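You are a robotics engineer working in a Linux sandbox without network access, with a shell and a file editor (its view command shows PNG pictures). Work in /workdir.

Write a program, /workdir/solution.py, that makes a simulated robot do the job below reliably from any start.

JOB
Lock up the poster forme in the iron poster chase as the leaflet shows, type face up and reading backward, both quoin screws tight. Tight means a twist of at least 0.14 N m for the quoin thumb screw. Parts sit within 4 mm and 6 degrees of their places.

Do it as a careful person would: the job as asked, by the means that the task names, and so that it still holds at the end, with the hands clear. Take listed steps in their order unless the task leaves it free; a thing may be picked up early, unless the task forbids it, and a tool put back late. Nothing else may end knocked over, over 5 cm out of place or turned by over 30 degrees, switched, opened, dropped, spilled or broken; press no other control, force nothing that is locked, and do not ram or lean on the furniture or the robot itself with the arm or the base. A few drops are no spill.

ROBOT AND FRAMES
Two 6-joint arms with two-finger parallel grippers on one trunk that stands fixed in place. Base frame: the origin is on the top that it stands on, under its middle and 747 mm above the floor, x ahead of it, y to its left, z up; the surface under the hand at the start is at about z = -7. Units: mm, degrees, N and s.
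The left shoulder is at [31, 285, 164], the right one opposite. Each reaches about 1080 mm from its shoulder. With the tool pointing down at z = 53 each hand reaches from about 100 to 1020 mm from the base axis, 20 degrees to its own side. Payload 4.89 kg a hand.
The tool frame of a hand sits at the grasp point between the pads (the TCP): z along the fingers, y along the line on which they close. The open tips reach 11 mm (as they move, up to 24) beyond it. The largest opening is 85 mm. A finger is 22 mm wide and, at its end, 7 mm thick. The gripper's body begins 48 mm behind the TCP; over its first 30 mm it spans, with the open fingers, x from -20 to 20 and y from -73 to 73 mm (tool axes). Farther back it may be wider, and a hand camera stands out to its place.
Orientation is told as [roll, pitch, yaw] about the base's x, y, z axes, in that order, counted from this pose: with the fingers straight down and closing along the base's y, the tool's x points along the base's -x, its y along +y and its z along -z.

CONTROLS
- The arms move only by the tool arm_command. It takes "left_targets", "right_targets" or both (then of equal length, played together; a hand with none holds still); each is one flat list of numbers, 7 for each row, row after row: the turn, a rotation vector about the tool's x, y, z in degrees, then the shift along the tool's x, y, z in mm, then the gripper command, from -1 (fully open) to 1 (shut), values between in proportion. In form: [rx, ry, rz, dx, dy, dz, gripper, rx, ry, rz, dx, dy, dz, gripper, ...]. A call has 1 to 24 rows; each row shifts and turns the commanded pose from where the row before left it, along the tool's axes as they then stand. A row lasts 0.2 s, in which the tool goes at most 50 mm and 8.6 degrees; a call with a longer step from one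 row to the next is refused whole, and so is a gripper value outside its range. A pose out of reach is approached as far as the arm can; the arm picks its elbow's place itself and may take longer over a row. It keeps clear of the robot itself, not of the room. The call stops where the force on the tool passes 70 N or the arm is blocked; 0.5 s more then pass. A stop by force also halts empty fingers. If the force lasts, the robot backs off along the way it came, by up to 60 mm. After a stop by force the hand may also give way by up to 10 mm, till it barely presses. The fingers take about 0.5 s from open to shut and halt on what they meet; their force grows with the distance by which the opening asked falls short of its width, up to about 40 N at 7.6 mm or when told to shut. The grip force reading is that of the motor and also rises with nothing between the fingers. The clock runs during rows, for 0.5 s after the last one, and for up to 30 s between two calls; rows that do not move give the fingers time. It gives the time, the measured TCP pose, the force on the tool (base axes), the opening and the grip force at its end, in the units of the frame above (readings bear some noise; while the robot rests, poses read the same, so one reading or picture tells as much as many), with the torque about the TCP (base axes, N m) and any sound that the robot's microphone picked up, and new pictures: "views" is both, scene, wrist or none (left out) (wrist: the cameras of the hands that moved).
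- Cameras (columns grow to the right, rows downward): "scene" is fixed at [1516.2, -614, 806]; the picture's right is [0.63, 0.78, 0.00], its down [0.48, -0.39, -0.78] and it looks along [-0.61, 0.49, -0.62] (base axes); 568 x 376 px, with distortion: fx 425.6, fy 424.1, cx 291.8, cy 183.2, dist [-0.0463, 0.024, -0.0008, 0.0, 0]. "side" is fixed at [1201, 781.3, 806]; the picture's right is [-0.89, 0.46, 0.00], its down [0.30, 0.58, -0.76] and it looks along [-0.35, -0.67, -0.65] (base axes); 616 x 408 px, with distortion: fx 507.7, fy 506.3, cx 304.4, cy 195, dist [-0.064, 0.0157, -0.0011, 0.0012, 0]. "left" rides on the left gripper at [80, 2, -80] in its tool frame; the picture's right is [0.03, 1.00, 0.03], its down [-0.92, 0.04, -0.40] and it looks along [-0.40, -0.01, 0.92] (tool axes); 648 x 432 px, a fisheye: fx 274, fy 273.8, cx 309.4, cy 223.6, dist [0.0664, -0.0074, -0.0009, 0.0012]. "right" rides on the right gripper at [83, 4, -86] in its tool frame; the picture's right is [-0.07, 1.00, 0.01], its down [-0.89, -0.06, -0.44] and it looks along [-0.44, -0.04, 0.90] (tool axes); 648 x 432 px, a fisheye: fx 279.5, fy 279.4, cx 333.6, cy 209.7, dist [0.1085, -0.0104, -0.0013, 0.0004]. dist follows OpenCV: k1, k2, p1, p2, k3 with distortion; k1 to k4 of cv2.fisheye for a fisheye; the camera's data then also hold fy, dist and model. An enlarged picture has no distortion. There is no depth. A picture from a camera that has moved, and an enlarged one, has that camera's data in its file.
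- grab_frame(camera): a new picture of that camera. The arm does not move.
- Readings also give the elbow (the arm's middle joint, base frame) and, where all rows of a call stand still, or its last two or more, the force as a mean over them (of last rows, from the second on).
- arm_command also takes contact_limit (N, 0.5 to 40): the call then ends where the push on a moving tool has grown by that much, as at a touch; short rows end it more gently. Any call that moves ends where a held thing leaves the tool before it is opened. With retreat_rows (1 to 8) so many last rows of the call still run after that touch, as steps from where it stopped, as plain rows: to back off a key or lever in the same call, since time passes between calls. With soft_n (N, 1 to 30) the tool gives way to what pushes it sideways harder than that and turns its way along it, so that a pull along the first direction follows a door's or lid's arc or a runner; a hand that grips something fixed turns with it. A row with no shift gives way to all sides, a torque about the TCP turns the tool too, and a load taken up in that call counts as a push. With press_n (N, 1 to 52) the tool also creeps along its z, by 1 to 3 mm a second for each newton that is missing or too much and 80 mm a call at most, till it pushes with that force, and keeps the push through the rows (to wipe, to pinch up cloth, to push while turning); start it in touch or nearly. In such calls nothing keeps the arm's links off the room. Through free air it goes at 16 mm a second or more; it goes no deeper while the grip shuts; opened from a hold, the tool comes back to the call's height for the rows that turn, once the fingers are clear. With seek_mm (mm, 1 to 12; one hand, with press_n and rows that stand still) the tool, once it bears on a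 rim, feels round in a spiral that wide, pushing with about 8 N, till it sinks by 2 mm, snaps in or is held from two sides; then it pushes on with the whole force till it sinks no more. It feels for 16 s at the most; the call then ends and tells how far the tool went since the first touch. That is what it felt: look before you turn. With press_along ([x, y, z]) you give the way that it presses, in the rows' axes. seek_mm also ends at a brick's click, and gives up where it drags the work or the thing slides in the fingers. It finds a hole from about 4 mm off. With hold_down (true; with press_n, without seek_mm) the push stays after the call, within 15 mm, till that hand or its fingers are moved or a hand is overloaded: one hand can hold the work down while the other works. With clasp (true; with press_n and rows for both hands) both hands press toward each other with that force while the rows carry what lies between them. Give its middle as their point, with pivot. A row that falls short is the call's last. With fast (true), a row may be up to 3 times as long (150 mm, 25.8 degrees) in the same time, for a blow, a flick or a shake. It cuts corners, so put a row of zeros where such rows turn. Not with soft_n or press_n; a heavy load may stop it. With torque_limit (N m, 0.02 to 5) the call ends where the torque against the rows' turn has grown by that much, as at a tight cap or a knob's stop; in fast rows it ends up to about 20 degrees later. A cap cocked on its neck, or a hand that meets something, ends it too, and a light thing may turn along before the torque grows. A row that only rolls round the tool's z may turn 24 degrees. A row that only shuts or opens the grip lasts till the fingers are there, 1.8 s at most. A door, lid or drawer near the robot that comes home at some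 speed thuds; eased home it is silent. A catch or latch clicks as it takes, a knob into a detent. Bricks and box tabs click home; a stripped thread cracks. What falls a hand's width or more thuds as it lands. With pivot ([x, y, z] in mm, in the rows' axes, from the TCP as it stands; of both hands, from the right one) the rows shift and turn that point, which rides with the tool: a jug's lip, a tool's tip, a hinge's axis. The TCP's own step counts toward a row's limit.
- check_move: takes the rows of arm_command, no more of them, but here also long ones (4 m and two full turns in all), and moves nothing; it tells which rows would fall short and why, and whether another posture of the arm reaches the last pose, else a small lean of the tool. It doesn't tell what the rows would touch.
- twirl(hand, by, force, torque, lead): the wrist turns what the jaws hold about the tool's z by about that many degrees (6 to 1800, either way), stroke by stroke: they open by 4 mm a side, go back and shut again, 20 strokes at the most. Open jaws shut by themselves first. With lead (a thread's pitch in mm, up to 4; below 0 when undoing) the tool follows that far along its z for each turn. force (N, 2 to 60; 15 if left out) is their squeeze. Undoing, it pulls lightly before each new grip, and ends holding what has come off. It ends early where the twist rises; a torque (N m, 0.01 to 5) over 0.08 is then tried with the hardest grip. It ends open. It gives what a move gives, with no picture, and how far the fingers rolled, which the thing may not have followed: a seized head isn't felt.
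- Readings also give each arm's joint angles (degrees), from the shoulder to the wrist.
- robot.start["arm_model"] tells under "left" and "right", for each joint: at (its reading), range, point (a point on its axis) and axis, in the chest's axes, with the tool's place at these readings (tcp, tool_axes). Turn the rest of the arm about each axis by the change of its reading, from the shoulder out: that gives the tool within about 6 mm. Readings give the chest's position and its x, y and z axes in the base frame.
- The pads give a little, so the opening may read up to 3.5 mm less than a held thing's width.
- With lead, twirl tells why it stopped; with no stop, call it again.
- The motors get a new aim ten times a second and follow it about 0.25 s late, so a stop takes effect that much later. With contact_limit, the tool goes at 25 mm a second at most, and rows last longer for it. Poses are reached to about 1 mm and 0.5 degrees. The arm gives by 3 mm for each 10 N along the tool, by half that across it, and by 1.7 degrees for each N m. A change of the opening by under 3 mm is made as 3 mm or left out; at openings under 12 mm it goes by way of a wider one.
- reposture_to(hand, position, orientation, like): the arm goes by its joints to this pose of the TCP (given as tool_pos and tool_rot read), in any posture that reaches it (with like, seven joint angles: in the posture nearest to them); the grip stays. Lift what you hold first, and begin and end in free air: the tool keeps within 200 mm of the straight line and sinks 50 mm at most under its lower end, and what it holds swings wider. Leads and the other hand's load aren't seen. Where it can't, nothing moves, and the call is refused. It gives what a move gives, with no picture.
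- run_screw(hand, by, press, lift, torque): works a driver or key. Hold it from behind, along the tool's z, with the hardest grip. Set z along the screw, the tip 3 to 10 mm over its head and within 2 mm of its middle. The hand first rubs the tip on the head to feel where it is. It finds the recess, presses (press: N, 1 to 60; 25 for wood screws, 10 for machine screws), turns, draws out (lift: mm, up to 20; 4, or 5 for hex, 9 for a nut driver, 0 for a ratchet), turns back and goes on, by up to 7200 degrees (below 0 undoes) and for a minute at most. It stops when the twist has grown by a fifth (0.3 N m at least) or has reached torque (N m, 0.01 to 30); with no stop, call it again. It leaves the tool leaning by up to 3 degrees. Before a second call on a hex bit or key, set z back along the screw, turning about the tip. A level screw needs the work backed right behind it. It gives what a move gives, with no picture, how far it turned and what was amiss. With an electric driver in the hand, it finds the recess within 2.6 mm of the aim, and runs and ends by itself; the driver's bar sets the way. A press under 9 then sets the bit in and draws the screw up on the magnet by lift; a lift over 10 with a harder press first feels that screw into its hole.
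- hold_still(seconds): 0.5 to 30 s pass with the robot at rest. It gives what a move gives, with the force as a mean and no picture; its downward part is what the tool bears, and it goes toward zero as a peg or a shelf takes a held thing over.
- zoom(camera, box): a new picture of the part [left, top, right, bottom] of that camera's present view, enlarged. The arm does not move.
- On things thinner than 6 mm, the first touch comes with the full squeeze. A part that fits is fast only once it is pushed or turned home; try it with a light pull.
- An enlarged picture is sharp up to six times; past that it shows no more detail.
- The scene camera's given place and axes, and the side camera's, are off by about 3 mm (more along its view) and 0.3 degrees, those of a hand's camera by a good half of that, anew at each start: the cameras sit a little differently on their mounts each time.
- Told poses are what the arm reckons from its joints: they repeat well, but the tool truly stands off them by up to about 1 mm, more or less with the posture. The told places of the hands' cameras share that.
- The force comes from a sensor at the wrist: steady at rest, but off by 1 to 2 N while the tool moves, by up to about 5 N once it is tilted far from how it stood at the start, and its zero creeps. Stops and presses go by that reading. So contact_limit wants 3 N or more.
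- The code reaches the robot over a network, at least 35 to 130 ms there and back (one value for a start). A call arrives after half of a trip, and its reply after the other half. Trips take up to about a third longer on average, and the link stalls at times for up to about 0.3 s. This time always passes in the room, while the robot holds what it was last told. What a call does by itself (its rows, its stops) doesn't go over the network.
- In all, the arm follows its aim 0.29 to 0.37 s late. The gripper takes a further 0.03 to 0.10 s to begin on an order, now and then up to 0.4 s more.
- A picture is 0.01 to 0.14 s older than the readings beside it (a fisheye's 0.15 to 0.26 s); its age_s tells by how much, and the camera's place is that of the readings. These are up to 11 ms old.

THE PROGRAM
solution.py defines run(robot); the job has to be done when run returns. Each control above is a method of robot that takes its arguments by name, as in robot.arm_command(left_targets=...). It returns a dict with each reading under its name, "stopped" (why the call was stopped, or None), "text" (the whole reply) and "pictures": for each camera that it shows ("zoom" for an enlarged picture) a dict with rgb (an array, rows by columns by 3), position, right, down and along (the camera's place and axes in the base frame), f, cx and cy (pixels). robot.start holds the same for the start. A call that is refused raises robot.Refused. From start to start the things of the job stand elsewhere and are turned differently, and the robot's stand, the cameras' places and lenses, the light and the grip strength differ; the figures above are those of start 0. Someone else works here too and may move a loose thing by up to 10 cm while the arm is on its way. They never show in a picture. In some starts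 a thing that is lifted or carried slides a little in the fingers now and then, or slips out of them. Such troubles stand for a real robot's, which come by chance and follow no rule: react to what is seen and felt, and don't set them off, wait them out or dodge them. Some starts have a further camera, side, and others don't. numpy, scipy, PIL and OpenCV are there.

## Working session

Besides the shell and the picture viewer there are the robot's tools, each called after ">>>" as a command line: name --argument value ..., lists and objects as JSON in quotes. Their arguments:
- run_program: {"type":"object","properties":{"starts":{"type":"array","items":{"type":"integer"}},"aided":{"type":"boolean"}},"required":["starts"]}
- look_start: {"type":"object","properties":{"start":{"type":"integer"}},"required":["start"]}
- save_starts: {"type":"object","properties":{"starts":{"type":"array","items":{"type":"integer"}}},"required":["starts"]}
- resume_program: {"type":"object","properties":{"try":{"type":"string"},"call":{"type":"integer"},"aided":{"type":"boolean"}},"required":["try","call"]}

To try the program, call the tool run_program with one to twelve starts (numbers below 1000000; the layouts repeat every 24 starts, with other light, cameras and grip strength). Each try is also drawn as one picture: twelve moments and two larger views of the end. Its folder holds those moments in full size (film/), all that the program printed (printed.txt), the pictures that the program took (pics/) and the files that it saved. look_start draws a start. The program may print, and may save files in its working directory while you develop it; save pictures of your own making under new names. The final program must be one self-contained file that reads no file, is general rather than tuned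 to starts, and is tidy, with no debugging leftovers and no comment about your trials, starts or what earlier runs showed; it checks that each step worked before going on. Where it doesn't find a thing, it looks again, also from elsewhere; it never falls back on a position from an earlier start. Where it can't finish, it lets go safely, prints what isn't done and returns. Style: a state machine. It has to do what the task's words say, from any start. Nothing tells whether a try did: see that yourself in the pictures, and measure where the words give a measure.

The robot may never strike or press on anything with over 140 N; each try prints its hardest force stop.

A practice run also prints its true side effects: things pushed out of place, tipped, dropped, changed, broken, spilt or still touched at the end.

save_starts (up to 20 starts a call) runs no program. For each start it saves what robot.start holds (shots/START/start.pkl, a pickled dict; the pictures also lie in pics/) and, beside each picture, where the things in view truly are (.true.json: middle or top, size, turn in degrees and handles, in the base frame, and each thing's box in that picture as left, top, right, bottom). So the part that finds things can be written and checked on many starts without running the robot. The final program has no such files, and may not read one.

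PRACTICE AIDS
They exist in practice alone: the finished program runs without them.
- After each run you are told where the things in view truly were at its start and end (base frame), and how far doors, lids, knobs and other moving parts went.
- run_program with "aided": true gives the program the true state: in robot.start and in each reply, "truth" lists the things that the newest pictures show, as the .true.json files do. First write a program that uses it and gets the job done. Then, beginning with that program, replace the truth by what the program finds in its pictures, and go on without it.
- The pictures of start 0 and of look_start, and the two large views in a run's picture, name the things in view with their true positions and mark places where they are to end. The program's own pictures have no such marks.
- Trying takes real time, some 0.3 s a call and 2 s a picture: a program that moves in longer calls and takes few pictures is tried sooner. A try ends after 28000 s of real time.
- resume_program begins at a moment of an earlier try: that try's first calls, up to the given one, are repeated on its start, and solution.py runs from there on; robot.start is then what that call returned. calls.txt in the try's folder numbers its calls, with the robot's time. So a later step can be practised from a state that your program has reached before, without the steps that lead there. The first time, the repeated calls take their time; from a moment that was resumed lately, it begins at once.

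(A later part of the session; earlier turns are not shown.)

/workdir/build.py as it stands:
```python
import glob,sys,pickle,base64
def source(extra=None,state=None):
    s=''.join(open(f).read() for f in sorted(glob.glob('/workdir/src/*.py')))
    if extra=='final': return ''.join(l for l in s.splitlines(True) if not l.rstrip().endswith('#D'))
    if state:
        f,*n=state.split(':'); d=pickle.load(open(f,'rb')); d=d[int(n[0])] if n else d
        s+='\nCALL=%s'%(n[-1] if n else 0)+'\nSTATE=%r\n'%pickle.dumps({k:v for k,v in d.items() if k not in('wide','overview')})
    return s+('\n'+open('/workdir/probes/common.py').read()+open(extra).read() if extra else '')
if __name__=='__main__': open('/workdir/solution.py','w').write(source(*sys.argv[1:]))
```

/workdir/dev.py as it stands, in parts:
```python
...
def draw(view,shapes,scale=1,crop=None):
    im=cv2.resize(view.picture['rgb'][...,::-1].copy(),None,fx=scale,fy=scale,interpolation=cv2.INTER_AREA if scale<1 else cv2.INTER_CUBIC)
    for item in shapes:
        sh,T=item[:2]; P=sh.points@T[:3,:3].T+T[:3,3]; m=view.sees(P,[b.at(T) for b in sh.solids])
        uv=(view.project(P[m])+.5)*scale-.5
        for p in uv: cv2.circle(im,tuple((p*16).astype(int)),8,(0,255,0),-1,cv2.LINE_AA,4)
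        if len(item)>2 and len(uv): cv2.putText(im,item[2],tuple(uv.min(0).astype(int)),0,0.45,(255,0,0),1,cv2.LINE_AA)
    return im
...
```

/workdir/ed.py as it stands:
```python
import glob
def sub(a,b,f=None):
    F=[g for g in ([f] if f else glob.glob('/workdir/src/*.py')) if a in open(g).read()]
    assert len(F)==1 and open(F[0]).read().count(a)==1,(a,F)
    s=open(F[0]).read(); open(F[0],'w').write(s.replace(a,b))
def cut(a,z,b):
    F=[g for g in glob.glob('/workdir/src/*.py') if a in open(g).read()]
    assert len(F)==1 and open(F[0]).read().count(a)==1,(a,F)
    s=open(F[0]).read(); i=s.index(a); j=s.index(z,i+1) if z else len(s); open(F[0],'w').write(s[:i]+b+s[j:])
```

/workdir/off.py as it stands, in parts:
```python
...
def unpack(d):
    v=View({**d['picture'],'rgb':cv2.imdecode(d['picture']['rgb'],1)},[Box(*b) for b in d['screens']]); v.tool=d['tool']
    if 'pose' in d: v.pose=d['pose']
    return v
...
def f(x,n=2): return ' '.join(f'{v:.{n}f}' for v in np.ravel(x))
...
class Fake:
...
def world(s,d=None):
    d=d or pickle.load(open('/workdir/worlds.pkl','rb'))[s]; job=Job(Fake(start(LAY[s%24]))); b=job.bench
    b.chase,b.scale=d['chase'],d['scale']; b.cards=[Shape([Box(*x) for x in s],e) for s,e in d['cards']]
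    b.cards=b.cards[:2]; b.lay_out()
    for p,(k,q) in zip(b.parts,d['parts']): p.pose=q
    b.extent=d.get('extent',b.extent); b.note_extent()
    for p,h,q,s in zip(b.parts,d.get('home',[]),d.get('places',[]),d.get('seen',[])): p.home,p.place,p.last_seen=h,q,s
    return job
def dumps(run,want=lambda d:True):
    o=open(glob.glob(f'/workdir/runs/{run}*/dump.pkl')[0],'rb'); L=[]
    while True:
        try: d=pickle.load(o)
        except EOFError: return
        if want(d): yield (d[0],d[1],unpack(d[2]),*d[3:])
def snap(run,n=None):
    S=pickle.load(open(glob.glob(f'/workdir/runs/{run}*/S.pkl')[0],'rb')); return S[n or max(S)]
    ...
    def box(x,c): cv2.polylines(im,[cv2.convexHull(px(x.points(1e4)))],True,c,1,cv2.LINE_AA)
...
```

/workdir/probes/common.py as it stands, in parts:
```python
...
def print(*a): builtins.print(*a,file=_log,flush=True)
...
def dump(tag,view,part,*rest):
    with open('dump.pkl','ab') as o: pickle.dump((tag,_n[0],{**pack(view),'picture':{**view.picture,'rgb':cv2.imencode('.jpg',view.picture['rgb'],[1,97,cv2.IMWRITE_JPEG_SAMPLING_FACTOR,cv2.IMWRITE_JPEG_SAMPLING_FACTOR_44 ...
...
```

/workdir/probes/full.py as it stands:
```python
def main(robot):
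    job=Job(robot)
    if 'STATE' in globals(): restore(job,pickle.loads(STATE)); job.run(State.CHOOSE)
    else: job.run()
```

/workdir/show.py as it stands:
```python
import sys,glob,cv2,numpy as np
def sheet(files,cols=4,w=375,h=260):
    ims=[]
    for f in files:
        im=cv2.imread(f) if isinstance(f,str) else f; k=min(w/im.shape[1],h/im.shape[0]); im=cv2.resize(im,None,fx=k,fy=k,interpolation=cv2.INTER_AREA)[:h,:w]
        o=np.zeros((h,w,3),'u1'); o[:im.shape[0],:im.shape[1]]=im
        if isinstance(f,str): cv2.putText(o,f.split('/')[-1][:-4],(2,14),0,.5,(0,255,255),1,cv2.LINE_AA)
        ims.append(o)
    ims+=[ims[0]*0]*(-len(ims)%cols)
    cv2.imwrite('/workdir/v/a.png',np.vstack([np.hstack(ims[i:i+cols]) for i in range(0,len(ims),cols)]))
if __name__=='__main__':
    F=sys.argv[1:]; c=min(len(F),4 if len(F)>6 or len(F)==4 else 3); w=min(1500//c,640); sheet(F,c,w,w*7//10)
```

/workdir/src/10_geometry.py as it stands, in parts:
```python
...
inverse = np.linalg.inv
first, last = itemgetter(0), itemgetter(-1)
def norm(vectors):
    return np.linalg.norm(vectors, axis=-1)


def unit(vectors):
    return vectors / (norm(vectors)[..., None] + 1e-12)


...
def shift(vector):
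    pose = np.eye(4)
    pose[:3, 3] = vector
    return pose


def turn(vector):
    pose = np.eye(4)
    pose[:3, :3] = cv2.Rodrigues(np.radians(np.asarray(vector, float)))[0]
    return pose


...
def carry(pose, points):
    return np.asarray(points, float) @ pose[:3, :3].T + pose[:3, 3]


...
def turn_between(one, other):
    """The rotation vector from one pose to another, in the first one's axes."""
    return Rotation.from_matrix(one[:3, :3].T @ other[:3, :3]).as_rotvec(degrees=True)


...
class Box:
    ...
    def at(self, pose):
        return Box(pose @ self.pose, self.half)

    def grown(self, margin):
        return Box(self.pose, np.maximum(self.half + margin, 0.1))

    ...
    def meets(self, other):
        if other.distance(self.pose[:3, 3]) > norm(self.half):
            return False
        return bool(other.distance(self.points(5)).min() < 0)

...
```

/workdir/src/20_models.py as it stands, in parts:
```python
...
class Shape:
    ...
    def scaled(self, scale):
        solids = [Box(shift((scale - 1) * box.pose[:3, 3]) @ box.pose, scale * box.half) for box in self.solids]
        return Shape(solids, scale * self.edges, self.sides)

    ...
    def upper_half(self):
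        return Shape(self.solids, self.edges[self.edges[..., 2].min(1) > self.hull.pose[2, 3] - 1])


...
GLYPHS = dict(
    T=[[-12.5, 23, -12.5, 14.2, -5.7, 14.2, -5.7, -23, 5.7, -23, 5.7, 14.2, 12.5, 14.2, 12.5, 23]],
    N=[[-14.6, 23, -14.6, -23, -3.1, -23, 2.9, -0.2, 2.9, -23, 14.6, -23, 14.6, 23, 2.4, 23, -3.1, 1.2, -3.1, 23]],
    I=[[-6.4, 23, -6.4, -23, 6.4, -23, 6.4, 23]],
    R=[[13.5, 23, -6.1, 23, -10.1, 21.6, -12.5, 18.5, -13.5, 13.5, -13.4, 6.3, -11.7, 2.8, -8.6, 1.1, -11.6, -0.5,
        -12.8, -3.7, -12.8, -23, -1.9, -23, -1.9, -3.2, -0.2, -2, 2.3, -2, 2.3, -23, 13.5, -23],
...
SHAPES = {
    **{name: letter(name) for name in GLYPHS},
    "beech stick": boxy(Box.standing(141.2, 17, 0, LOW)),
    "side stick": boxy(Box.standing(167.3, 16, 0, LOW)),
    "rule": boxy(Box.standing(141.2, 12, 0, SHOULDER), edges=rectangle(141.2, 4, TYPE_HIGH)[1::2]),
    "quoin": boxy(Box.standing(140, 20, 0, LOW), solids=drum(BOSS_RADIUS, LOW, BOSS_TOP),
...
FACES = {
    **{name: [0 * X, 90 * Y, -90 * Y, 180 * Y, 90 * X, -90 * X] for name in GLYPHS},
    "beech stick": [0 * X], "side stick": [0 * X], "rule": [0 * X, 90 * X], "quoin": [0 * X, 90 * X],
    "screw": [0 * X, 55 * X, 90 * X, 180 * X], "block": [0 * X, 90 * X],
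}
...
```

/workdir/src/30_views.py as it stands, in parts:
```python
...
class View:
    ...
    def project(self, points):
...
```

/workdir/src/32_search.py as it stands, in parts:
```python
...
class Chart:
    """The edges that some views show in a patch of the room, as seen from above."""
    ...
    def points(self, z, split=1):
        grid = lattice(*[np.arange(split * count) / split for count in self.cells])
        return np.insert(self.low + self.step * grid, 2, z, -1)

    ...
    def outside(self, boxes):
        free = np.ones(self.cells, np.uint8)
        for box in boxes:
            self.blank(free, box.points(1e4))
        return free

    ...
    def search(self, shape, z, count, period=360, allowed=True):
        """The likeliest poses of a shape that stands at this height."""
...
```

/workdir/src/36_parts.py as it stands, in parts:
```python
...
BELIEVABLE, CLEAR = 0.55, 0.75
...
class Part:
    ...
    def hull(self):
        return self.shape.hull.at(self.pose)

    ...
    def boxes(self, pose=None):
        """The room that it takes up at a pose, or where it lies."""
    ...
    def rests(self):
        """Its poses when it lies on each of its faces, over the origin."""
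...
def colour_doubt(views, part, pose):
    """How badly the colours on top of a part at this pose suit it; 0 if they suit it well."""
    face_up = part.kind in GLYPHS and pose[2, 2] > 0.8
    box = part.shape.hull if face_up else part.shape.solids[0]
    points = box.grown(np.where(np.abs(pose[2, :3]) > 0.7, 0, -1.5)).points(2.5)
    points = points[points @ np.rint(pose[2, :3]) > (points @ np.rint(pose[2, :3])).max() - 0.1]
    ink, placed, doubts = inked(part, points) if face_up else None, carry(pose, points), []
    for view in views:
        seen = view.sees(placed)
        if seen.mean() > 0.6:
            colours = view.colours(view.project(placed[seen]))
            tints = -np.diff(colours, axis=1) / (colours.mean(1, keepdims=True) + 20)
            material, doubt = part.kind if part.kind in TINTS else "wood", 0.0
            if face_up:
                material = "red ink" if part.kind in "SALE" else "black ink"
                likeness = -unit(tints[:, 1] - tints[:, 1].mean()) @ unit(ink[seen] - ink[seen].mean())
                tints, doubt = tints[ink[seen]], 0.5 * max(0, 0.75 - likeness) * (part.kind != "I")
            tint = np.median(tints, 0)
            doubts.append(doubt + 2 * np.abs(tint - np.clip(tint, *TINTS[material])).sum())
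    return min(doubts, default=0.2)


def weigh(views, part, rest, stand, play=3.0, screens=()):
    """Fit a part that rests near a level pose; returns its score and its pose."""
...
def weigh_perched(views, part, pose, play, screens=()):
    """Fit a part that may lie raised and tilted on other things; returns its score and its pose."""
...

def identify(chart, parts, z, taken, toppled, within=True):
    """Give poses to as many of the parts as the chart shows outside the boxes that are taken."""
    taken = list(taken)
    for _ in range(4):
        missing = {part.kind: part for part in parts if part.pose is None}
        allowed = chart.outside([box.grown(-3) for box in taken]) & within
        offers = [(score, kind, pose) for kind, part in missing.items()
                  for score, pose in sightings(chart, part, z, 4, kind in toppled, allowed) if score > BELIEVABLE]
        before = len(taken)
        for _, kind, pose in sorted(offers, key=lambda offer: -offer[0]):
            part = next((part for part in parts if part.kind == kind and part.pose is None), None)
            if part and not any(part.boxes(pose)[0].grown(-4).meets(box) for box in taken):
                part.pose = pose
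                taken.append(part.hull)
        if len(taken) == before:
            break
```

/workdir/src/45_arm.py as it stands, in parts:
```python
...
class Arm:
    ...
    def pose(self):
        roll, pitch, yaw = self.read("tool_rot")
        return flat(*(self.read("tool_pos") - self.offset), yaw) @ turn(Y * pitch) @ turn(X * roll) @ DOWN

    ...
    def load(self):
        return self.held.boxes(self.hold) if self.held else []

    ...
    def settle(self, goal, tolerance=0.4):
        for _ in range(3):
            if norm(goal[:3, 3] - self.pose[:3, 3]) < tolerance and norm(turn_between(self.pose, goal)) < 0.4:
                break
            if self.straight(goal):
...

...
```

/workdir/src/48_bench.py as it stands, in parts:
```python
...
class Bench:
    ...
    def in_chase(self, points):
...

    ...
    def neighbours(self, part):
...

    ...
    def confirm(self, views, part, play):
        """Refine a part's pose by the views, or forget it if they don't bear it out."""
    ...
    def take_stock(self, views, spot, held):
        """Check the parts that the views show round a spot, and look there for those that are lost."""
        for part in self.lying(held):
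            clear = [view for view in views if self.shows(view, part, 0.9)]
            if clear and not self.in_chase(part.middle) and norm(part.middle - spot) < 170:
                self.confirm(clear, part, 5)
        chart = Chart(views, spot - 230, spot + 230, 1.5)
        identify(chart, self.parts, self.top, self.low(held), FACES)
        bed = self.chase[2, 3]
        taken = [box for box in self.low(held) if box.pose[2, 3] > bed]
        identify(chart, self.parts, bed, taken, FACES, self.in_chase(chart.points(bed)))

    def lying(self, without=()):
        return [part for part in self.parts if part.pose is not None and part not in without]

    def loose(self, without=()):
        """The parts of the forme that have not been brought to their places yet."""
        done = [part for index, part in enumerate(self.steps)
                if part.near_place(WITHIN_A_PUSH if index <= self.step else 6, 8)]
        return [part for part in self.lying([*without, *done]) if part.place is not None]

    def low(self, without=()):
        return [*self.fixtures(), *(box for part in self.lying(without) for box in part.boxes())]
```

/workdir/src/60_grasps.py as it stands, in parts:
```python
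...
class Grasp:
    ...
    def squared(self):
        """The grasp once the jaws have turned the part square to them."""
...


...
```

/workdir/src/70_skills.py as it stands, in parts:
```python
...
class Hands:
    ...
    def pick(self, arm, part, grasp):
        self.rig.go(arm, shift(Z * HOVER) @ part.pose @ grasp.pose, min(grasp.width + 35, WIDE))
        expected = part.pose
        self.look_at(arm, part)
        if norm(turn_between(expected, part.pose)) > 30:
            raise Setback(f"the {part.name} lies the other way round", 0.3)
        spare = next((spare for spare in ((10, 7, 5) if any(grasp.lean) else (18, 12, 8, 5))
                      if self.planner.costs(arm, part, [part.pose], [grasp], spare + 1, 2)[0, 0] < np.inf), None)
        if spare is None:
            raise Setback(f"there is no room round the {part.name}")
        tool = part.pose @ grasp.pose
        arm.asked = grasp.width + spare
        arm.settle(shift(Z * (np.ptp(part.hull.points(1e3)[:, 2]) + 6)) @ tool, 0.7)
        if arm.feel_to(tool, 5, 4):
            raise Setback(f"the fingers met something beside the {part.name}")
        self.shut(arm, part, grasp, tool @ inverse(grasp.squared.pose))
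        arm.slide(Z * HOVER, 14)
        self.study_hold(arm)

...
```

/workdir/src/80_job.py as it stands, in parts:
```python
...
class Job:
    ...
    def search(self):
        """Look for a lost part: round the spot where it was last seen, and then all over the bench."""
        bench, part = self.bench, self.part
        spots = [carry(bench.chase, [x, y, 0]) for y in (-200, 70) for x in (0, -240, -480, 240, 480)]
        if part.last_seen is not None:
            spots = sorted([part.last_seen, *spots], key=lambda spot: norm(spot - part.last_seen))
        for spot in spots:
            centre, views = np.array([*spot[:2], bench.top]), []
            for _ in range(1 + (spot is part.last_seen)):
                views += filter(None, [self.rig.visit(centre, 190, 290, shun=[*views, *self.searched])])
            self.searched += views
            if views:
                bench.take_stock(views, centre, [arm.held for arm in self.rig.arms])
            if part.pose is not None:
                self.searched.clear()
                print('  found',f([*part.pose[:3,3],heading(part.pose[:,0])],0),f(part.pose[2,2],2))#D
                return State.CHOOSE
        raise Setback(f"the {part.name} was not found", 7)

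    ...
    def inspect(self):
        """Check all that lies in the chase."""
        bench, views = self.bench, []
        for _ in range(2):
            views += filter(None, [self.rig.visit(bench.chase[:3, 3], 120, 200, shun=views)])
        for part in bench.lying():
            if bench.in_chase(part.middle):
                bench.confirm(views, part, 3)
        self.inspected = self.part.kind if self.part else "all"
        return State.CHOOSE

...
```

```bash
cd /workdir && export OMP_NUM_THREADS=1 OPENBLAS_NUM_THREADS=1; cat t_job.txt; python - <<'E'
from off import *
import show
D=pickle.load(open('runs/031_start120/perch.pkl','rb')); print([(d[0],d[3]) for d in D])
show.sheet([unpack(v).picture['rgb'][...,::-1].copy() for v in D[-1][1]],4,390,390); print([unpack(v).size for v in D[-1][1]],[f(unpack(v).eye,0) for v in D[-1][1]])
E
```

```text
21 ok 86 be:l_ be:lb si:lb si:r_ si:r (I87) (P18) (P12) (P49) (P26)_ I:r_ P:r_ ru:l_ si:r (S23) (S8) (S64) (be6) (be13) (be50) (be7) (be19)_ L:r_ A:rb S:rb be:r~_ si:r_ qu:r_
45 ok 120 be:l_ be:lb si:l HAND si:r (I87) (P19) (P14) (P43) (P13) (P19) (P65)_ I:r_ ru:l_ si:r (S62)_ si:r_ si:l (be50) (be13)_ si:l_ si:l (be67)_ L:r_ A:r_ S:rb be:r~_ si:l_ qu:r_
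[(7, 695), (8, 727), (9, 758), (13, 790), (15, 825), (10, 858)]
[array([648, 648]), array([648, 648]), array([648, 648]), array([648, 648])] ['918 -79 283', '810 -93 268', '907 -55 203', '913 -49 329']
```

View /workdir/v/a.png

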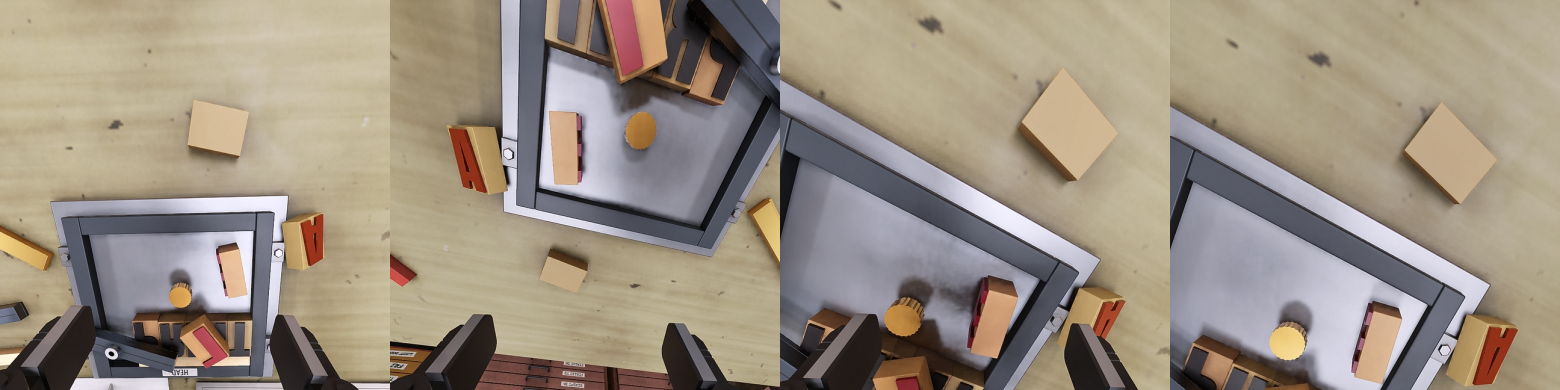

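```bash
cd /workdir && export OMP_NUM_THREADS=1 OPENBLAS_NUM_THREADS=1; cat > e.py <<'E'
from ed import *
sub('''def identify(chart''','''def perches(chart, part, z, allowed):
    """Scored poses at which the part may lie on or against other things on a top of height z, the best first."""
    found = []
    for rest in part.rests():
        top = part.shape.at(rest).upper_half()
        pitch = min(28, 1200 / top.size[0])
        for tilt, rise in itertools.product(map(turn, (0 * X, 28 * X, -28 * X, pitch * Y, -pitch * Y)), range(4, 40, 8)):
            for stand in chart.search(top.at(tilt), z + rise, 1, allowed=allowed):
                for spin in (0, 180) if tilt[2, 2] == 1 else (0,):
                    found.append(weigh(chart.views, part, tilt @ rest, stand @ turn(Z * spin), 4))
    for count, play in ((25, 5), (5, 3)):
        found = [weigh_perched(chart.views, part, pose, play) for _, pose in sorted(found, key=first)[-count:]]
    return sorted(found, key=first)[::-1]


def identify(chart''')
E
python e.py; cat > t.py <<'E'
from off import *
import show
from multiprocessing import Pool
cv2.setNumThreads(1)
D=pickle.load(open('runs/031_start120/perch.pkl','rb'))
def one(k):
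    i,V,S,n=D[k%6]; V=[unpack(v) for v in V][:2]; job=world(120,S); b=job.bench; p=b.parts[i]; spot=p.last_seen
    if k>=6: p=b.parts[[11,6,12,16,4,3][k-6]]
    t=time.time(); ch=Chart(V,spot-150,spot+150,1.5); F=perches(ch,p,b.top,True)
    print(p.kind,f(time.time()-t,0),' | '.join(f'{s:.2f} {f(carry(T,p.shape.hull.pose[:3,3]),0)} z{T[2,2]:.2f}' for s,T in F[:3]),flush=True)
    T=F[0][1]; ims=[]
    for v in V[:1]:
        uv=v.project(p.shape.hull.at(T).grown(15).points(1e3)); c=(uv.min(0)+uv.max(0))/2; h=np.ptp(uv,axis=0).max()/2; kk=125/h
        ims.append(cv2.getRectSubPix(draw(v,[(p.shape,T)],kk),(250,250),tuple(map(float,c*kk))))
    return ims
with Pool(2) as P: show.sheet(sum(P.map(one,range(12),1),[]),6,250,250)
E
python t.py
```

```text
E 14 0.85 837 -109 24 z0.00 | 0.85 837 -109 24 z0.00 | 0.85 837 -109 24 z0.00
L 15 0.91 753 -84 39 z-1.00 | 0.91 753 -84 39 z-1.00 | 0.91 753 -84 39 z-1.00
quoin 10 0.85 734 19 40 z0.99 | 0.85 734 19 40 z0.99 | 0.85 734 19 40 z0.99
A 15 0.83 837 -107 21 z0.01 | 0.83 837 -107 21 z0.01 | 0.83 836 -107 21 z0.01
screw 8 0.81 803 -53 20 z1.00 | 0.81 803 -53 20 z1.00 | 0.80 803 -53 20 z1.00
beech stick 6 0.59 828 -145 18 z0.99 | 0.59 828 -145 15 z1.00 | 0.58 828 -144 14 z1.00
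S 14 0.86 972 -80 5 z-1.00 | 0.85 972 -80 5 z-1.00 | 0.83 837 -108 23 z-0.01
rule 10 0.62 712 -73 17 z0.30 | 0.62 712 -73 17 z0.30 | 0.60 709 -74 16 z-0.30
side stick 7 0.22 815 -145 15 z1.00 | 0.22 815 -145 15 z1.00 | 0.22 832 -162 -3 z1.00
screw 8 0.60 762 -70 36 z0.90 | 0.55 733 -92 40 z0.44 | 0.53 732 -95 36 z0.43
R 14 0.74 837 -107 25 z0.01 | 0.74 837 -107 25 z0.01 | 0.73 837 -107 25 z0.01
I 14 0.87 837 -107 32 z-0.03 | 0.87 837 -107 32 z-0.03 | 0.87 837 -107 32 z-0.03
```

View /workdir/v/a.png

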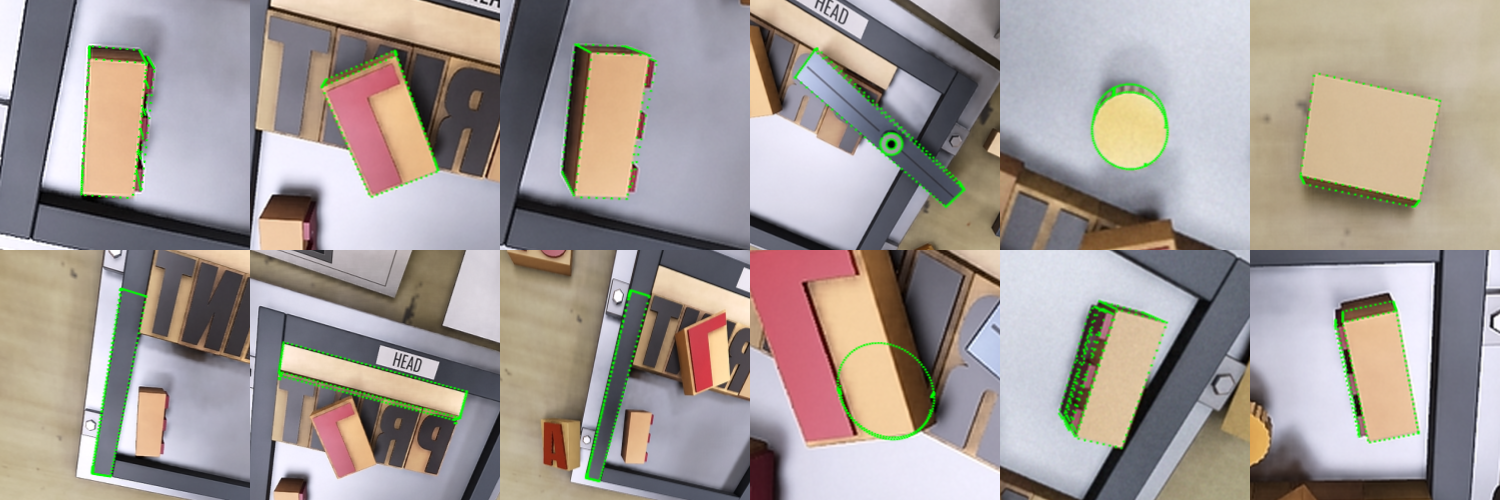

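```bash
cd /workdir && export OMP_NUM_THREADS=1 OPENBLAS_NUM_THREADS=1; cat > e.py <<'E'
from ed import *
cut('''def perches(chart''','''def identify(chart''','''def find_perched(chart, part, z, taken):
    """The pose at which a part lies on or against the boxes that stand on a top of height z, or None."""
    def best(found, count, overlap):
        free = (pose for _, pose in sorted(found, key=first, reverse=True)
                if not any(part.boxes(pose)[0].grown(-overlap).meets(box) for box in taken))
        return itertools.islice(free, count)

    found = []
    for rest, height in itertools.product(part.rests(), z + np.arange(4, 40, 8)):
        top = part.shape.at(rest).upper_half()
        allowed = chart.outside([box.grown(-3) for box in taken if box.points(1e4)[:, 2].max() > height + 6])
        for tilt in map(turn, np.array([0 * X, X, -X, Y, -Y]) * [28, min(28, 1200 / top.size[0]), 0]):
            for stand in chart.search(top.at(tilt), height, 2, allowed=allowed):
                found.append(weigh(chart.views, part, tilt @ rest, stand, 4))
    for count, play in ((30, 5), (6, 3)):
        found = [weigh_perched(chart.views, part, pose, play) for pose in best(found, count, play + 2)]
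    print('  perches',f(sorted(o[0] for o in found),2))#D
    return next(best([one for one in found if one[0] > CLEAR - 0.07], 1, 3), None)


''')
sub('''            tint = np.median(tints, 0)
''','''            elif material == "wood":
                doubt = max(0, np.ptp(np.percentile(tints[:, 1], [15, 85])) - 0.1)
            tint = np.median(tints, 0)
''')
E
python e.py; cat > t.py <<'E'
from off import *
import show
from multiprocessing import Pool
cv2.setNumThreads(1)
D=pickle.load(open('runs/031_start120/perch.pkl','rb')); known={}; ims=[]
for k in range(9):
    i,V,S,n=D[min(k,5)]; V=[unpack(v) for v in V][:2]; job=world(120,S); b=job.bench; p=b.parts[i]; spot=p.last_seen
    for j in known: b.parts[j].pose=known[j]
    if k>=6: p=b.parts[[11,14,16][k-6]]; p.pose=None
    t=time.time(); ch=Chart(V,spot-150,spot+150,1.5); T=find_perched(ch,p,b.top,b.low())
    if T is None: print(p.kind,None); continue
    known[i]=T
    print(p.kind,f(time.time()-t,0),f'{f(carry(T,p.shape.hull.pose[:3,3]),0)} z{T[2,2]:.2f}',flush=True)
    for v in V[:1]:
        uv=v.project(p.shape.hull.at(T).grown(15).points(1e3)); c=(uv.min(0)+uv.max(0))/2; h=np.ptp(uv,axis=0).max()/2; kk=125/h
        ims.append(cv2.getRectSubPix(draw(v,[(p.shape,T)],kk),(250,250),tuple(map(float,c*kk))))
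show.sheet(ims,6,250,250); pickle.dump(known,open('v/known.pkl','wb'))
E
cat > t1.py <<'E'
from off import *
cv2.setNumThreads(1)
for run in sorted(glob.glob('runs/02[679]_*')):
    run=run.split('/')[-1]
    try: b=world(int(run.split('start')[1]),snap(run)).bench; next(dumps(run))
    except Exception as e: continue
    seen=Counter()
    for d in dumps(run,lambda d:d[0]=='see'):
        p=Part(d[3],SHAPES[d[3]].scaled(b.scale if d[3]!='block' else 1),d[4]); near=[Box(*x) for x in d[5]]; r=p.rest
        s,q=weigh([d[2]],p,r,p.pose@inverse(r),3 if b.in_chase(p.middle) else 5,near)
        if p.kind in GLYPHS and q[2,2]<.9 and not seen[p.kind,1]: seen[p.kind,1]=1; print('   toppled',p.kind,f([s,colour_doubt([d[2]],p,q)]),end='')
        if s<0.75 and seen[p.kind]<2:
            s,q=max([(s,q)]+[weigh([d[2]],p,r,p.pose@inverse(r),k,near) for k in (8,15)],key=first)
            if s<0.75:
                u,T=weigh_perched([d[2]],p,q,5,near)
                if u>max(s+0.07,0.68):
                    seen[p.kind]+=1
                    print(f'\n{run[:3]}_{run[9:]} {d[1]} {p.kind} {"in" if b.in_chase(p.middle) else ""} {s:.2f} {u:.2f} {f((T-q)[:3,3],0)} r {f(turn_between(q,T),0)}',end='',flush=True)
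E
python t1.py > t1.txt & python t.py; wait; cat t1.txt
```

```text
  perches 0.77 0.85 0.85 0.85 0.85 0.85
E 16 837 -109 24 z0.00
  perches 0.51 0.51 0.65 0.90 0.90 0.90
L 17 753 -84 43 z1.00
  perches 0.54 0.54 0.55 0.56 0.56 0.78
A 17 874 -186 14 z0.79
  perches 0.51 0.85 0.85 0.85 0.85 0.85
quoin 12 734 19 40 z0.99
  perches 0.79 0.80 0.80 0.80 0.80 0.81
screw 10 803 -53 20 z1.00
  perches 0.85 0.85 0.85 0.85 0.86 0.86
S 17 972 -80 5 z-1.00
  perches 0.34 0.35 0.35 0.35 0.36 0.36
beech stick None
  perches 0.56 0.56 0.63 0.67 0.67 0.67
quoin None
  perches 0.36 0.52 0.59 0.59 0.65 0.86
screw None

026_72 249 I  0.61 0.76 -0 2 -3 r 3 1 2   toppled I 0.58 0.00
026_72 338 I  0.62 0.74 0 -1 3 r -0 1 -1
026_74 182 I in 0.73 0.81 -1 -1 0 r -1 -3 0
026_74 229 P  0.73 0.81 -0 0 1 r 0 -1 0
026_74 341 E in 0.69 0.76 -0 -0 1 r -0 -0 0
026_74 744 L in 0.73 0.81 2 -1 -5 r -4 0 1
026_75 225 I in 0.69 0.78 -0 -1 -0 r 1 4 0
026_75 234 I in 0.66 0.76 -0 -1 -0 r 0 3 0
026_75 361 E  0.62 0.70 -1 0 1 r -0 1 -0
026_75 794 T in 0.73 0.85 -1 0 2 r 4 1 -1
026_75 794 R in 0.72 0.82 -2 1 -3 r 4 -2 1
026_75 794 E in 0.63 0.74 0 1 5 r -0 -1 -0
026_75 794 A in 0.62 0.71 0 2 3 r -1 -6 0
026_75 797 screw  0.63 0.72 2 1 6 r 4 15 9
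026_75 830 T in 0.75 0.83 -0 0 3 r 2 1 -0
026_75 830 A in 0.62 0.70 0 2 3 r -1 -5 0
026_75 836 block  0.61 0.80 5 3 -11 r 7 1 0
026_75 988 screw  0.67 0.74 1 -0 -5 r -2 0 -1
026_76 197 N in 0.61 0.69 0 0 1 r 0 1 0
026_76 333 rule  0.69 0.82 -0 1 -6 r -1 1 0
026_76 354 rule  0.70 0.79 -0 -0 -5 r 0 1 -0
026_76 685 N in 0.70 0.83 -1 -0 1 r 5 1 -0
026_76 685 I in 0.69 0.81 -1 1 -0 r 4 -2 -0
026_76 685 E in 0.68 0.77 0 1 3 r -1 0 0
026_76 685 beech stick in 0.71 0.79 -3 -0 2 r 10 -2 0
026_76 780 E in 0.70 0.77 -0 1 4 r 1 -0 -0
026_77 194 I in 0.67 0.76 0 -1 0 r -0 -3 0
026_77 232 P  0.65 0.73 0 0 1 r -0 -0 0
026_77 269 rule  0.74 0.85 0 -4 -9 r -0 6 -0
026_77 324 beech stick  0.74 0.84 0 -1 0 r 1 -0 0
026_77 671 beech stick in 0.66 0.80 0 -0 -1 r 0 1 -1
026_78 212 I in 0.68 0.78 0 -1 0 r 0 3 0
026_78 701 side stick  0.74 0.82 0 -1 -5 r 2 3 -0
026_79 76 beech stick in 0.64 0.75 -1 0 -1 r -5 2 0
026_79 158 I  0.59 0.69 -1 1 1 r -0 6 -0
026_79 179 I in 0.55 0.74 1 3 1 r -2 -13 -2
026_80 468 rule  0.69 0.79 0 0 -4 r 0 -0 -0
026_80 535 L  0.65 0.82 -0 -1 1 r 0 -0 0
026_80 685 screw  0.73 0.92 3 -7 -2 r 15 5 11
026_84 301 I in 0.71 0.78 -0 -1 0 r 1 3 0
026_84 408 P in 0.63 0.71 0 0 1 r -0 -2 -0
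026_84 781 L in 0.71 0.80 3 -1 -4 r -4 -0 0
026_84 820 rule in 0.74 0.91 -1 0 0 r 2 0 -0
026_84 996 N in 0.72 0.82 -3 -1 -3 r 2 -0 -0
026_84 996 screw in 0.71 0.81 -0 -0 -0 r 1 1 -5
026_85 66 screw  0.71 0.92 3 -6 -2 r 4 -12 -4
026_85 69 beech stick  0.47 0.82 -2 -3 -10 r -0 0 -0
026_85 91 beech stick in 0.61 0.78 0 0 -8 r -1 0 0
026_85 228 I in 0.67 0.76 0 -1 0 r -0 3 0   toppled E -0.16 0.40
026_85 444 E  0.72 0.80 -0 0 1 r 0 -0 0
026_85 510 A  0.63 0.71 -1 -0 1 r 0 -0 -0
027_106 367 L  0.62 0.72 -1 0 1 r 0 0 -0
027_106 389 L in 0.60 0.68 -0 -1 1 r 0 1 -0
027_106 667 beech stick in 0.73 0.88 -0 0 -1 r 2 5 0
027_111 194 I in 0.68 0.78 -0 -1 -0 r -0 -3 0
027_111 530 beech stick in 0.73 0.82 -1 -0 1 r 5 -1 -0
027_111 650 beech stick in 0.70 0.82 -0 2 6 r -4 -0 -0
027_112 70 beech stick  0.72 0.95 1 -2 -5 r -5 4 -0
027_113 223 I in 0.65 0.81 -1 4 -6 r -0 1 0
027_113 226 R  0.57 0.68 -1 0 1 r 0 0 0
027_113 259 P  0.62 0.70 -0 0 1 r 0 -0 0
027_113 608 L in 0.73 0.81 -0 1 2 r -1 -2 0
027_113 647 side stick in 0.74 0.82 2 2 1 r 5 -1 0
027_113 701 beech stick in 0.74 0.90 -3 -0 2 r 9 -1 0
027_114 177 I  0.61 0.69 -1 0 1 r 1 -7 -0
027_114 198 I in 0.64 0.72 0 1 1 r -1 -7 1
027_114 434 L  0.73 0.85 1 -2 -2 r -2 -6 -0
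027_114 597 beech stick  0.65 0.82 1 2 -1 r 2 1 0
027_114 773 N in 0.72 0.80 -0 -1 2 r 1 4 0
027_114 773 rule in 0.71 0.81 -2 -1 -3 r 7 6 -0
027_114 773 E in 0.69 0.77 0 1 3 r -1 0 0
027_114 773 S in 0.65 0.73 -1 -2 3 r 2 6 0
027_114 921 S in 0.73 0.82 -1 -1 1 r 2 4 0
027_115 251 I in 0.75 0.82 0 -1 -0 r -0 2 -0
027_115 610 L in 0.72 0.80 -3 1 8 r 4 -1 0
027_115 686 T in 0.73 0.82 -1 -0 -1 r 2 -1 -1
027_115 686 N in 0.68 0.79 -1 1 1 r 4 -3 -0
027_115 686 I in 0.69 0.82 -1 1 0 r 4 -1 0
027_115 936 N in 0.73 0.81 -1 1 1 r 4 -3 -0
027_115 1963 screw  0.60 0.90 -4 1 10 r -2 -1 5
027_115 1994 A in 0.75 0.82 1 2 2 r -3 -5 0
027_115 2006 screw  0.70 0.89 3 2 9 r -8 -9 -0
027_116 150 block  0.60 0.77 -1 1 -8 r -1 2 1
027_116 476 E  0.73 0.85 -0 0 1 r 0 -0 -0
027_116 720 N in 0.74 0.85 -1 -1 4 r 1 4 -0
027_116 764 side stick in 0.75 0.82 -1 -2 -5 r 3 1 0
027_116 794 I in 0.74 0.87 -7 1 -9 r -7 -2 1
027_116 794 R in 0.69 0.83 -3 1 -5 r 3 2 0
027_116 794 E in 0.74 0.81 -1 -0 1 r 2 1 -0
027_118 377 E  0.57 0.69 3 -3 -7 r -2 2 0
027_99 208 R  0.70 0.79 -0 0 1 r 0 -0 0
027_99 457 E  0.69 0.79 -1 0 1 r 0 1 -0
027_99 492 L  0.67 0.79 -1 -0 1 r 0 -0 -0
027_99 528 A  0.68 0.79 -1 -0 1 r -0 0 0
027_99 550 A  0.58 0.74 -1 1 1 r 0 1 0
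027_99 703 side stick in 0.72 0.84 -0 0 3 r -3 -1 0
029_120 64 block  0.62 0.94 -0 -0 7 r -4 -1 0
029_120 391 rule  0.68 0.89 1 -1 -3 r 4 -5 -0
029_120 431 T in 0.64 0.79 -0 1 1 r 0 0 -0
029_120 442 T in 0.65 0.80 0 0 1 r -0 0 0
029_120 445 N  0.60 0.72 -0 0 1 r -0 -0 -0
029_120 450 N  0.75 0.82 0 -0 1 r -0 0 -0
029_120 533 I in 0.75 0.82 0 -1 1 r -0 3 0
029_120 553 R  0.64 0.76 -1 0 1 r 0 0 -0
029_120 574 R in 0.65 0.74 -0 -1 1 r 0 1 -0
029_120 608 P in 0.64 0.75 0 -1 1 r -0 0 -0
029_120 629 P in 0.63 0.71 0 -1 1 r -0 0 -0
029_125 226 I in 0.68 0.78 -0 -1 0 r 1 3 0
029_125 237 I in 0.66 0.77 -0 -1 -0 r -0 3 0
029_126 310 I in 0.74 0.81 -0 -1 0 r -1 -3 0
029_126 568 L  0.74 0.84 0 0 1 r 0 -0 0
029_126 731 side stick in 0.73 0.85 -3 1 -5 r -2 0 0
029_126 737 A in 0.72 0.79 2 0 -3 r -5 -1 1
029_127 156 I  0.59 0.72 0 -0 1 r -0 -2 -0
029_127 471 L  0.68 0.76 0 1 1 r 1 -0 0
029_127 789 E in 0.66 0.75 1 1 3 r -3 -1 1
029_127 898 A in 0.69 0.77 -2 1 2 r 5 -3 0
029_128 564 I in 0.69 0.79 -0 -1 0 r -1 -3 0
029_128 667 rule  0.71 0.89 0 -0 -8 r 0 1 -0
029_128 752 block  0.55 0.80 -1 -1 -9 r -2 1 -0
029_128 772 screw  0.75 0.93 -6 -1 1 r 10 -9 -2
029_128 1001 beech stick in 0.71 0.86 -1 -0 1 r 0 0 0
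029_128 1016 L in 0.74 0.82 -0 -0 1 r -1 1 -0
029_128 1030 block  0.49 0.85 -2 4 -14 r 2 -1 1
029_128 1084 side stick in 0.74 0.84 -0 1 -1 r 5 2 -1
029_131 353 I in 0.60 0.75 0 -1 -0 r -0 4 -0
029_131 490 block  0.61 0.81 -4 1 -12 r -1 -1 0
029_133 62 block  0.59 0.83 2 -2 -10 r 0 -0 1
029_133 193 I  0.61 0.69 0 -0 1 r -0 -0 -0
029_133 214 I in 0.63 0.73 1 2 1 r -2 -12 -1
029_133 760 E in 0.75 0.84 -1 1 3 r 0 -1 -0
029_133 760 L in 0.74 0.83 1 1 1 r -2 -2 -0
029_133 826 L in 0.74 0.83 1 1 1 r -3 -2 0
029_134 151 N  0.71 0.79 0 -0 1 r 0 0 -0
029_134 173 N in 0.66 0.77 -0 0 1 r 0 0 -0
029_134 242 R in 0.75 0.82 -0 0 1 r 1 0 -0
029_134 501 E  0.65 0.78 -0 0 1 r -0 -1 -0
029_134 536 L  0.65 0.77 -0 -0 1 r 0 -0 -0
029_134 558 L in 0.70 0.78 -0 -0 1 r 0 -0 0
029_134 570 A  0.63 0.79 -0 -1 1 r 0 0 0
029_134 661 beech stick in 0.66 0.81 0 -1 -1 r -0 1 0
029_134 673 beech stick in 0.59 0.75 -0 -0 -0 r 1 1 -1
029_136 70 beech stick  0.71 0.93 0 -2 -5 r -5 4 -0
029_136 334 N in 0.75 0.85 -0 0 1 r 0 0 -0
029_136 347 I  0.53 0.69 -1 1 1 r -0 2 -0
029_136 366 I in 0.58 0.71 0 -0 2 r 1 -4 1
029_141 342 I  0.74 0.81 -1 0 -0 r -0 2 -0
029_141 363 I in 0.69 0.80 -0 -1 -0 r 1 4 0
029_142 520 L  0.69 0.78 1 -0 -1 r 0 -2 0
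029_142 567 L  0.64 0.72 -0 0 1 r 0 0 0
029_142 791 E in 0.67 0.79 1 -1 0 r -2 5 0
029_142 825 beech stick in 0.72 0.83 -4 1 5 r -12 2 0
029_142 856 side stick in 0.74 0.83 -0 -0 -2 r -0 -2 -0
029_143 227 I in 0.71 0.78 -0 -1 0 r -1 -3 0
029_143 237 I in 0.65 0.76 0 -1 0 r -0 -3 0
029_143 405 screw  0.70 0.92 -1 2 -4 r -7 11 -16
029_143 627 A  0.70 0.77 -0 -0 1 r -0 0 -0
```

View /workdir/v/a.png

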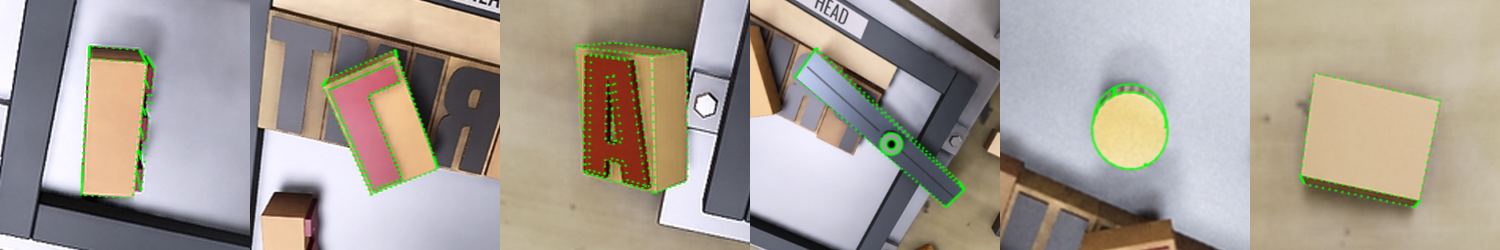

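```bash
cd /workdir && export OMP_NUM_THREADS=1 OPENBLAS_NUM_THREADS=1; cat > e.py <<'E'
from ed import *
sub('''        free = (pose for _, pose in sorted(found, key=first, reverse=True)
                if not any(part.boxes(pose)[0].grown(-overlap).meets(box) for box in taken))
        return itertools.islice(free, count)
''','''        ranked = (pose for _, pose in sorted(found, key=first, reverse=True))
        return itertools.islice((pose for pose in ranked if meets(pose, overlap) and not meets(pose, -overlap)), count)
''')
sub('''    def best(found, count, overlap):
''','''    def meets(pose, margin):
        return any(part.boxes(pose)[0].grown(margin).meets(box) for box in taken)

    def best(found, count, overlap):
''')
sub('''        identify(chart, self.parts, bed, taken, FACES, self.in_chase(chart.points(bed)))
''','''        identify(chart, self.parts, bed, taken, FACES, self.in_chase(chart.points(bed)))
        chart = Chart(views, spot - 170, spot + 170, 1.5)
        for part in self.steps:
            if part.pose is None and part.last_seen is not None and len(views) > 1:
                part.pose = find_perched(chart, part, self.top, self.low(held))

    def check_forme(self, views):
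        """Refine the poses of the parts in the chase; two views also show if one rides on its neighbours."""
        for part in self.lying():
            if self.in_chase(part.middle) and self.confirm(views, part, 3) and len(views) > 1 and part.kind != "screw":
                near, rest = self.neighbours(part), part.rest
                level = weigh(views, part, rest, part.pose @ inverse(rest), 1, near)[0]
                score, pose = weigh_perched(views, part, part.pose, 5, near)
                if score>level+0.06 and abs(pose[2,3]-part.pose[2,3])>2: print('  rides?',part.kind,f([level,score],2),f(pose[2,3]-part.pose[2,3]),f(norm(views[0].eye-views[1].eye),0))#D
                if score > max(level + 0.1, CLEAR) and pose[2, 3] > part.pose[2, 3] + 5:
                    part.pose = pose
''')
sub('''        for part in bench.lying():
            if bench.in_chase(part.middle):
                bench.confirm(views, part, 3)
''','''        bench.check_forme(views)
''')
sub('''        spots = [carry(bench.chase, [x, y, 0]) for y in (-200, 70) for x in (0, -240, -480, 240, 480)]
''','''        spots = [carry(bench.chase, [x, y, 0]) for x in (0, -240, -480, 240, 480) for y in (-200, 70 * bool(x))]
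''')
sub("for _ in range(1 + (spot is part.last_seen)):","for _ in range(1 + (spot is part.last_seen or bench.in_chase(spot))):")
sub('''        arm.settle(shift(Z * (np.ptp(part.hull.points(1e3)[:, 2]) + 6)) @ tool, 0.7)
''','''        across = (part.pose @ grasp.squared.pose)[:3, 1]
        arm.settle(shift(unit(Z - across[2] * across) * (np.ptp(part.hull.points(1e3)[:, 2]) + 6)) @ tool, 0.7)
''')
E
python e.py; python - <<'E'
import pickle
S=pickle.load(open('runs/031_start120/S.pkl','rb')); print(list(S))
E
tail -2 runs/031_start120/calls.txt | cut -c1-100; python build.py probes/full.py runs/031_start120/S.pkl:858
```

```text
[695, 727, 758, 790, 825, 858]
857 1541.4 s arm_command
858 1541.5 s zoom
```

>>> resume_program --try "031_start120" --call 858

```text
start 120: the program ran to its end; ended at 2670 s after 391 calls; force stops 0; side effects: none; picture: runs/032_start120/film.png
truly, at the start (base frame, mm): poster letter p middle [978.0, 9.0, 5.0], turned -169.0 degrees; poster letter r middle [1035.0, -88.0, 5.0], turned -88.0 degrees; poster letter i middle [1070.0, -278.0, 5.0], turned -137.0 degrees; poster letter n middle [797.0, -385.0, 5.0], turned 136.0 degrees; poster letter t middle [814.0, -306.0, 5.0], turned -156.0 degrees; poster letter s middle [717.0, -246.0, 5.0], turned -169.0 degrees; poster letter a middle [882.0, -384.0, 5.0], turned 33.0 degrees; poster letter l middle [749.0, -311.0, 5.0], turned -66.0 degrees; poster letter e middle [889.0, -196.0, 5.0], turned 155.0 degrees; beech furniture stick middle [864.0, 286.0, 2.0], turned 176.0 degrees; beech furniture stick middle [680.0, 167.0, 2.0], turned -79.0 degrees; brass rule middle [911.0, 153.0, 5.0], turned -2.0 degrees; red side stick middle [782.0, 174.0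, 2.0], turned -79.0 degrees; steel quoin middle [731.0, 226.0, 6.0], turned -74.0 degrees; steel quoin middle [788.0, -524.0, 6.0], turned -110.0 degrees; quoin thumb screw middle [654.0, 497.0, 7.0], turned 153.0 degrees
truly, at the end (base frame, mm): poster letter p middle [737.0, -14.0, 18.0], turned 96.0 degrees; poster letter r middle [740.0, -45.0, 18.0], turned 96.0 degrees; poster letter i middle [743.0, -70.0, 18.0], turned 96.0 degrees; poster letter n middle [746.0, -95.0, 18.0], turned 96.0 degrees; poster letter t middle [749.0, -127.0, 18.0], turned 96.0 degrees; poster letter s middle [904.0, -259.0, 5.0], turned -135.0 degrees; poster letter a middle [870.0, -188.0, 14.0], turned -60.0 degrees; poster letter l middle [743.0, -88.0, 42.0], turned -51.0 degrees; poster letter e middle [779.0, -229.0, 11.0], turned -174.0 degrees; beech furniture stick middle [708.0, -73.0, 14.0], turned -84.0 degrees; beech furniture stick middle [680.0, 167.0, 2.0], turned -79.0 degrees; brass rule middle [775.0, -66.0, 18.0], turned -84.0 degrees; red side stick middle [944.0, -317.0, 2.0], turned 66.0 degrees; steel quoin middle [731.0, 226.0, 6.0], turned -74.0 degrees; steel quoin middle [923.0, 128.0, 6.0], turned -69.0 degrees; quoin thumb screw middle [831.0, -223.0, 7.0], turned -29.0 degrees
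  return _methods._mean(a, axis=axis, dtype=dtype,
  ret = um.true_divide(
Not done: the letter E is not in its place {7: 21}
```

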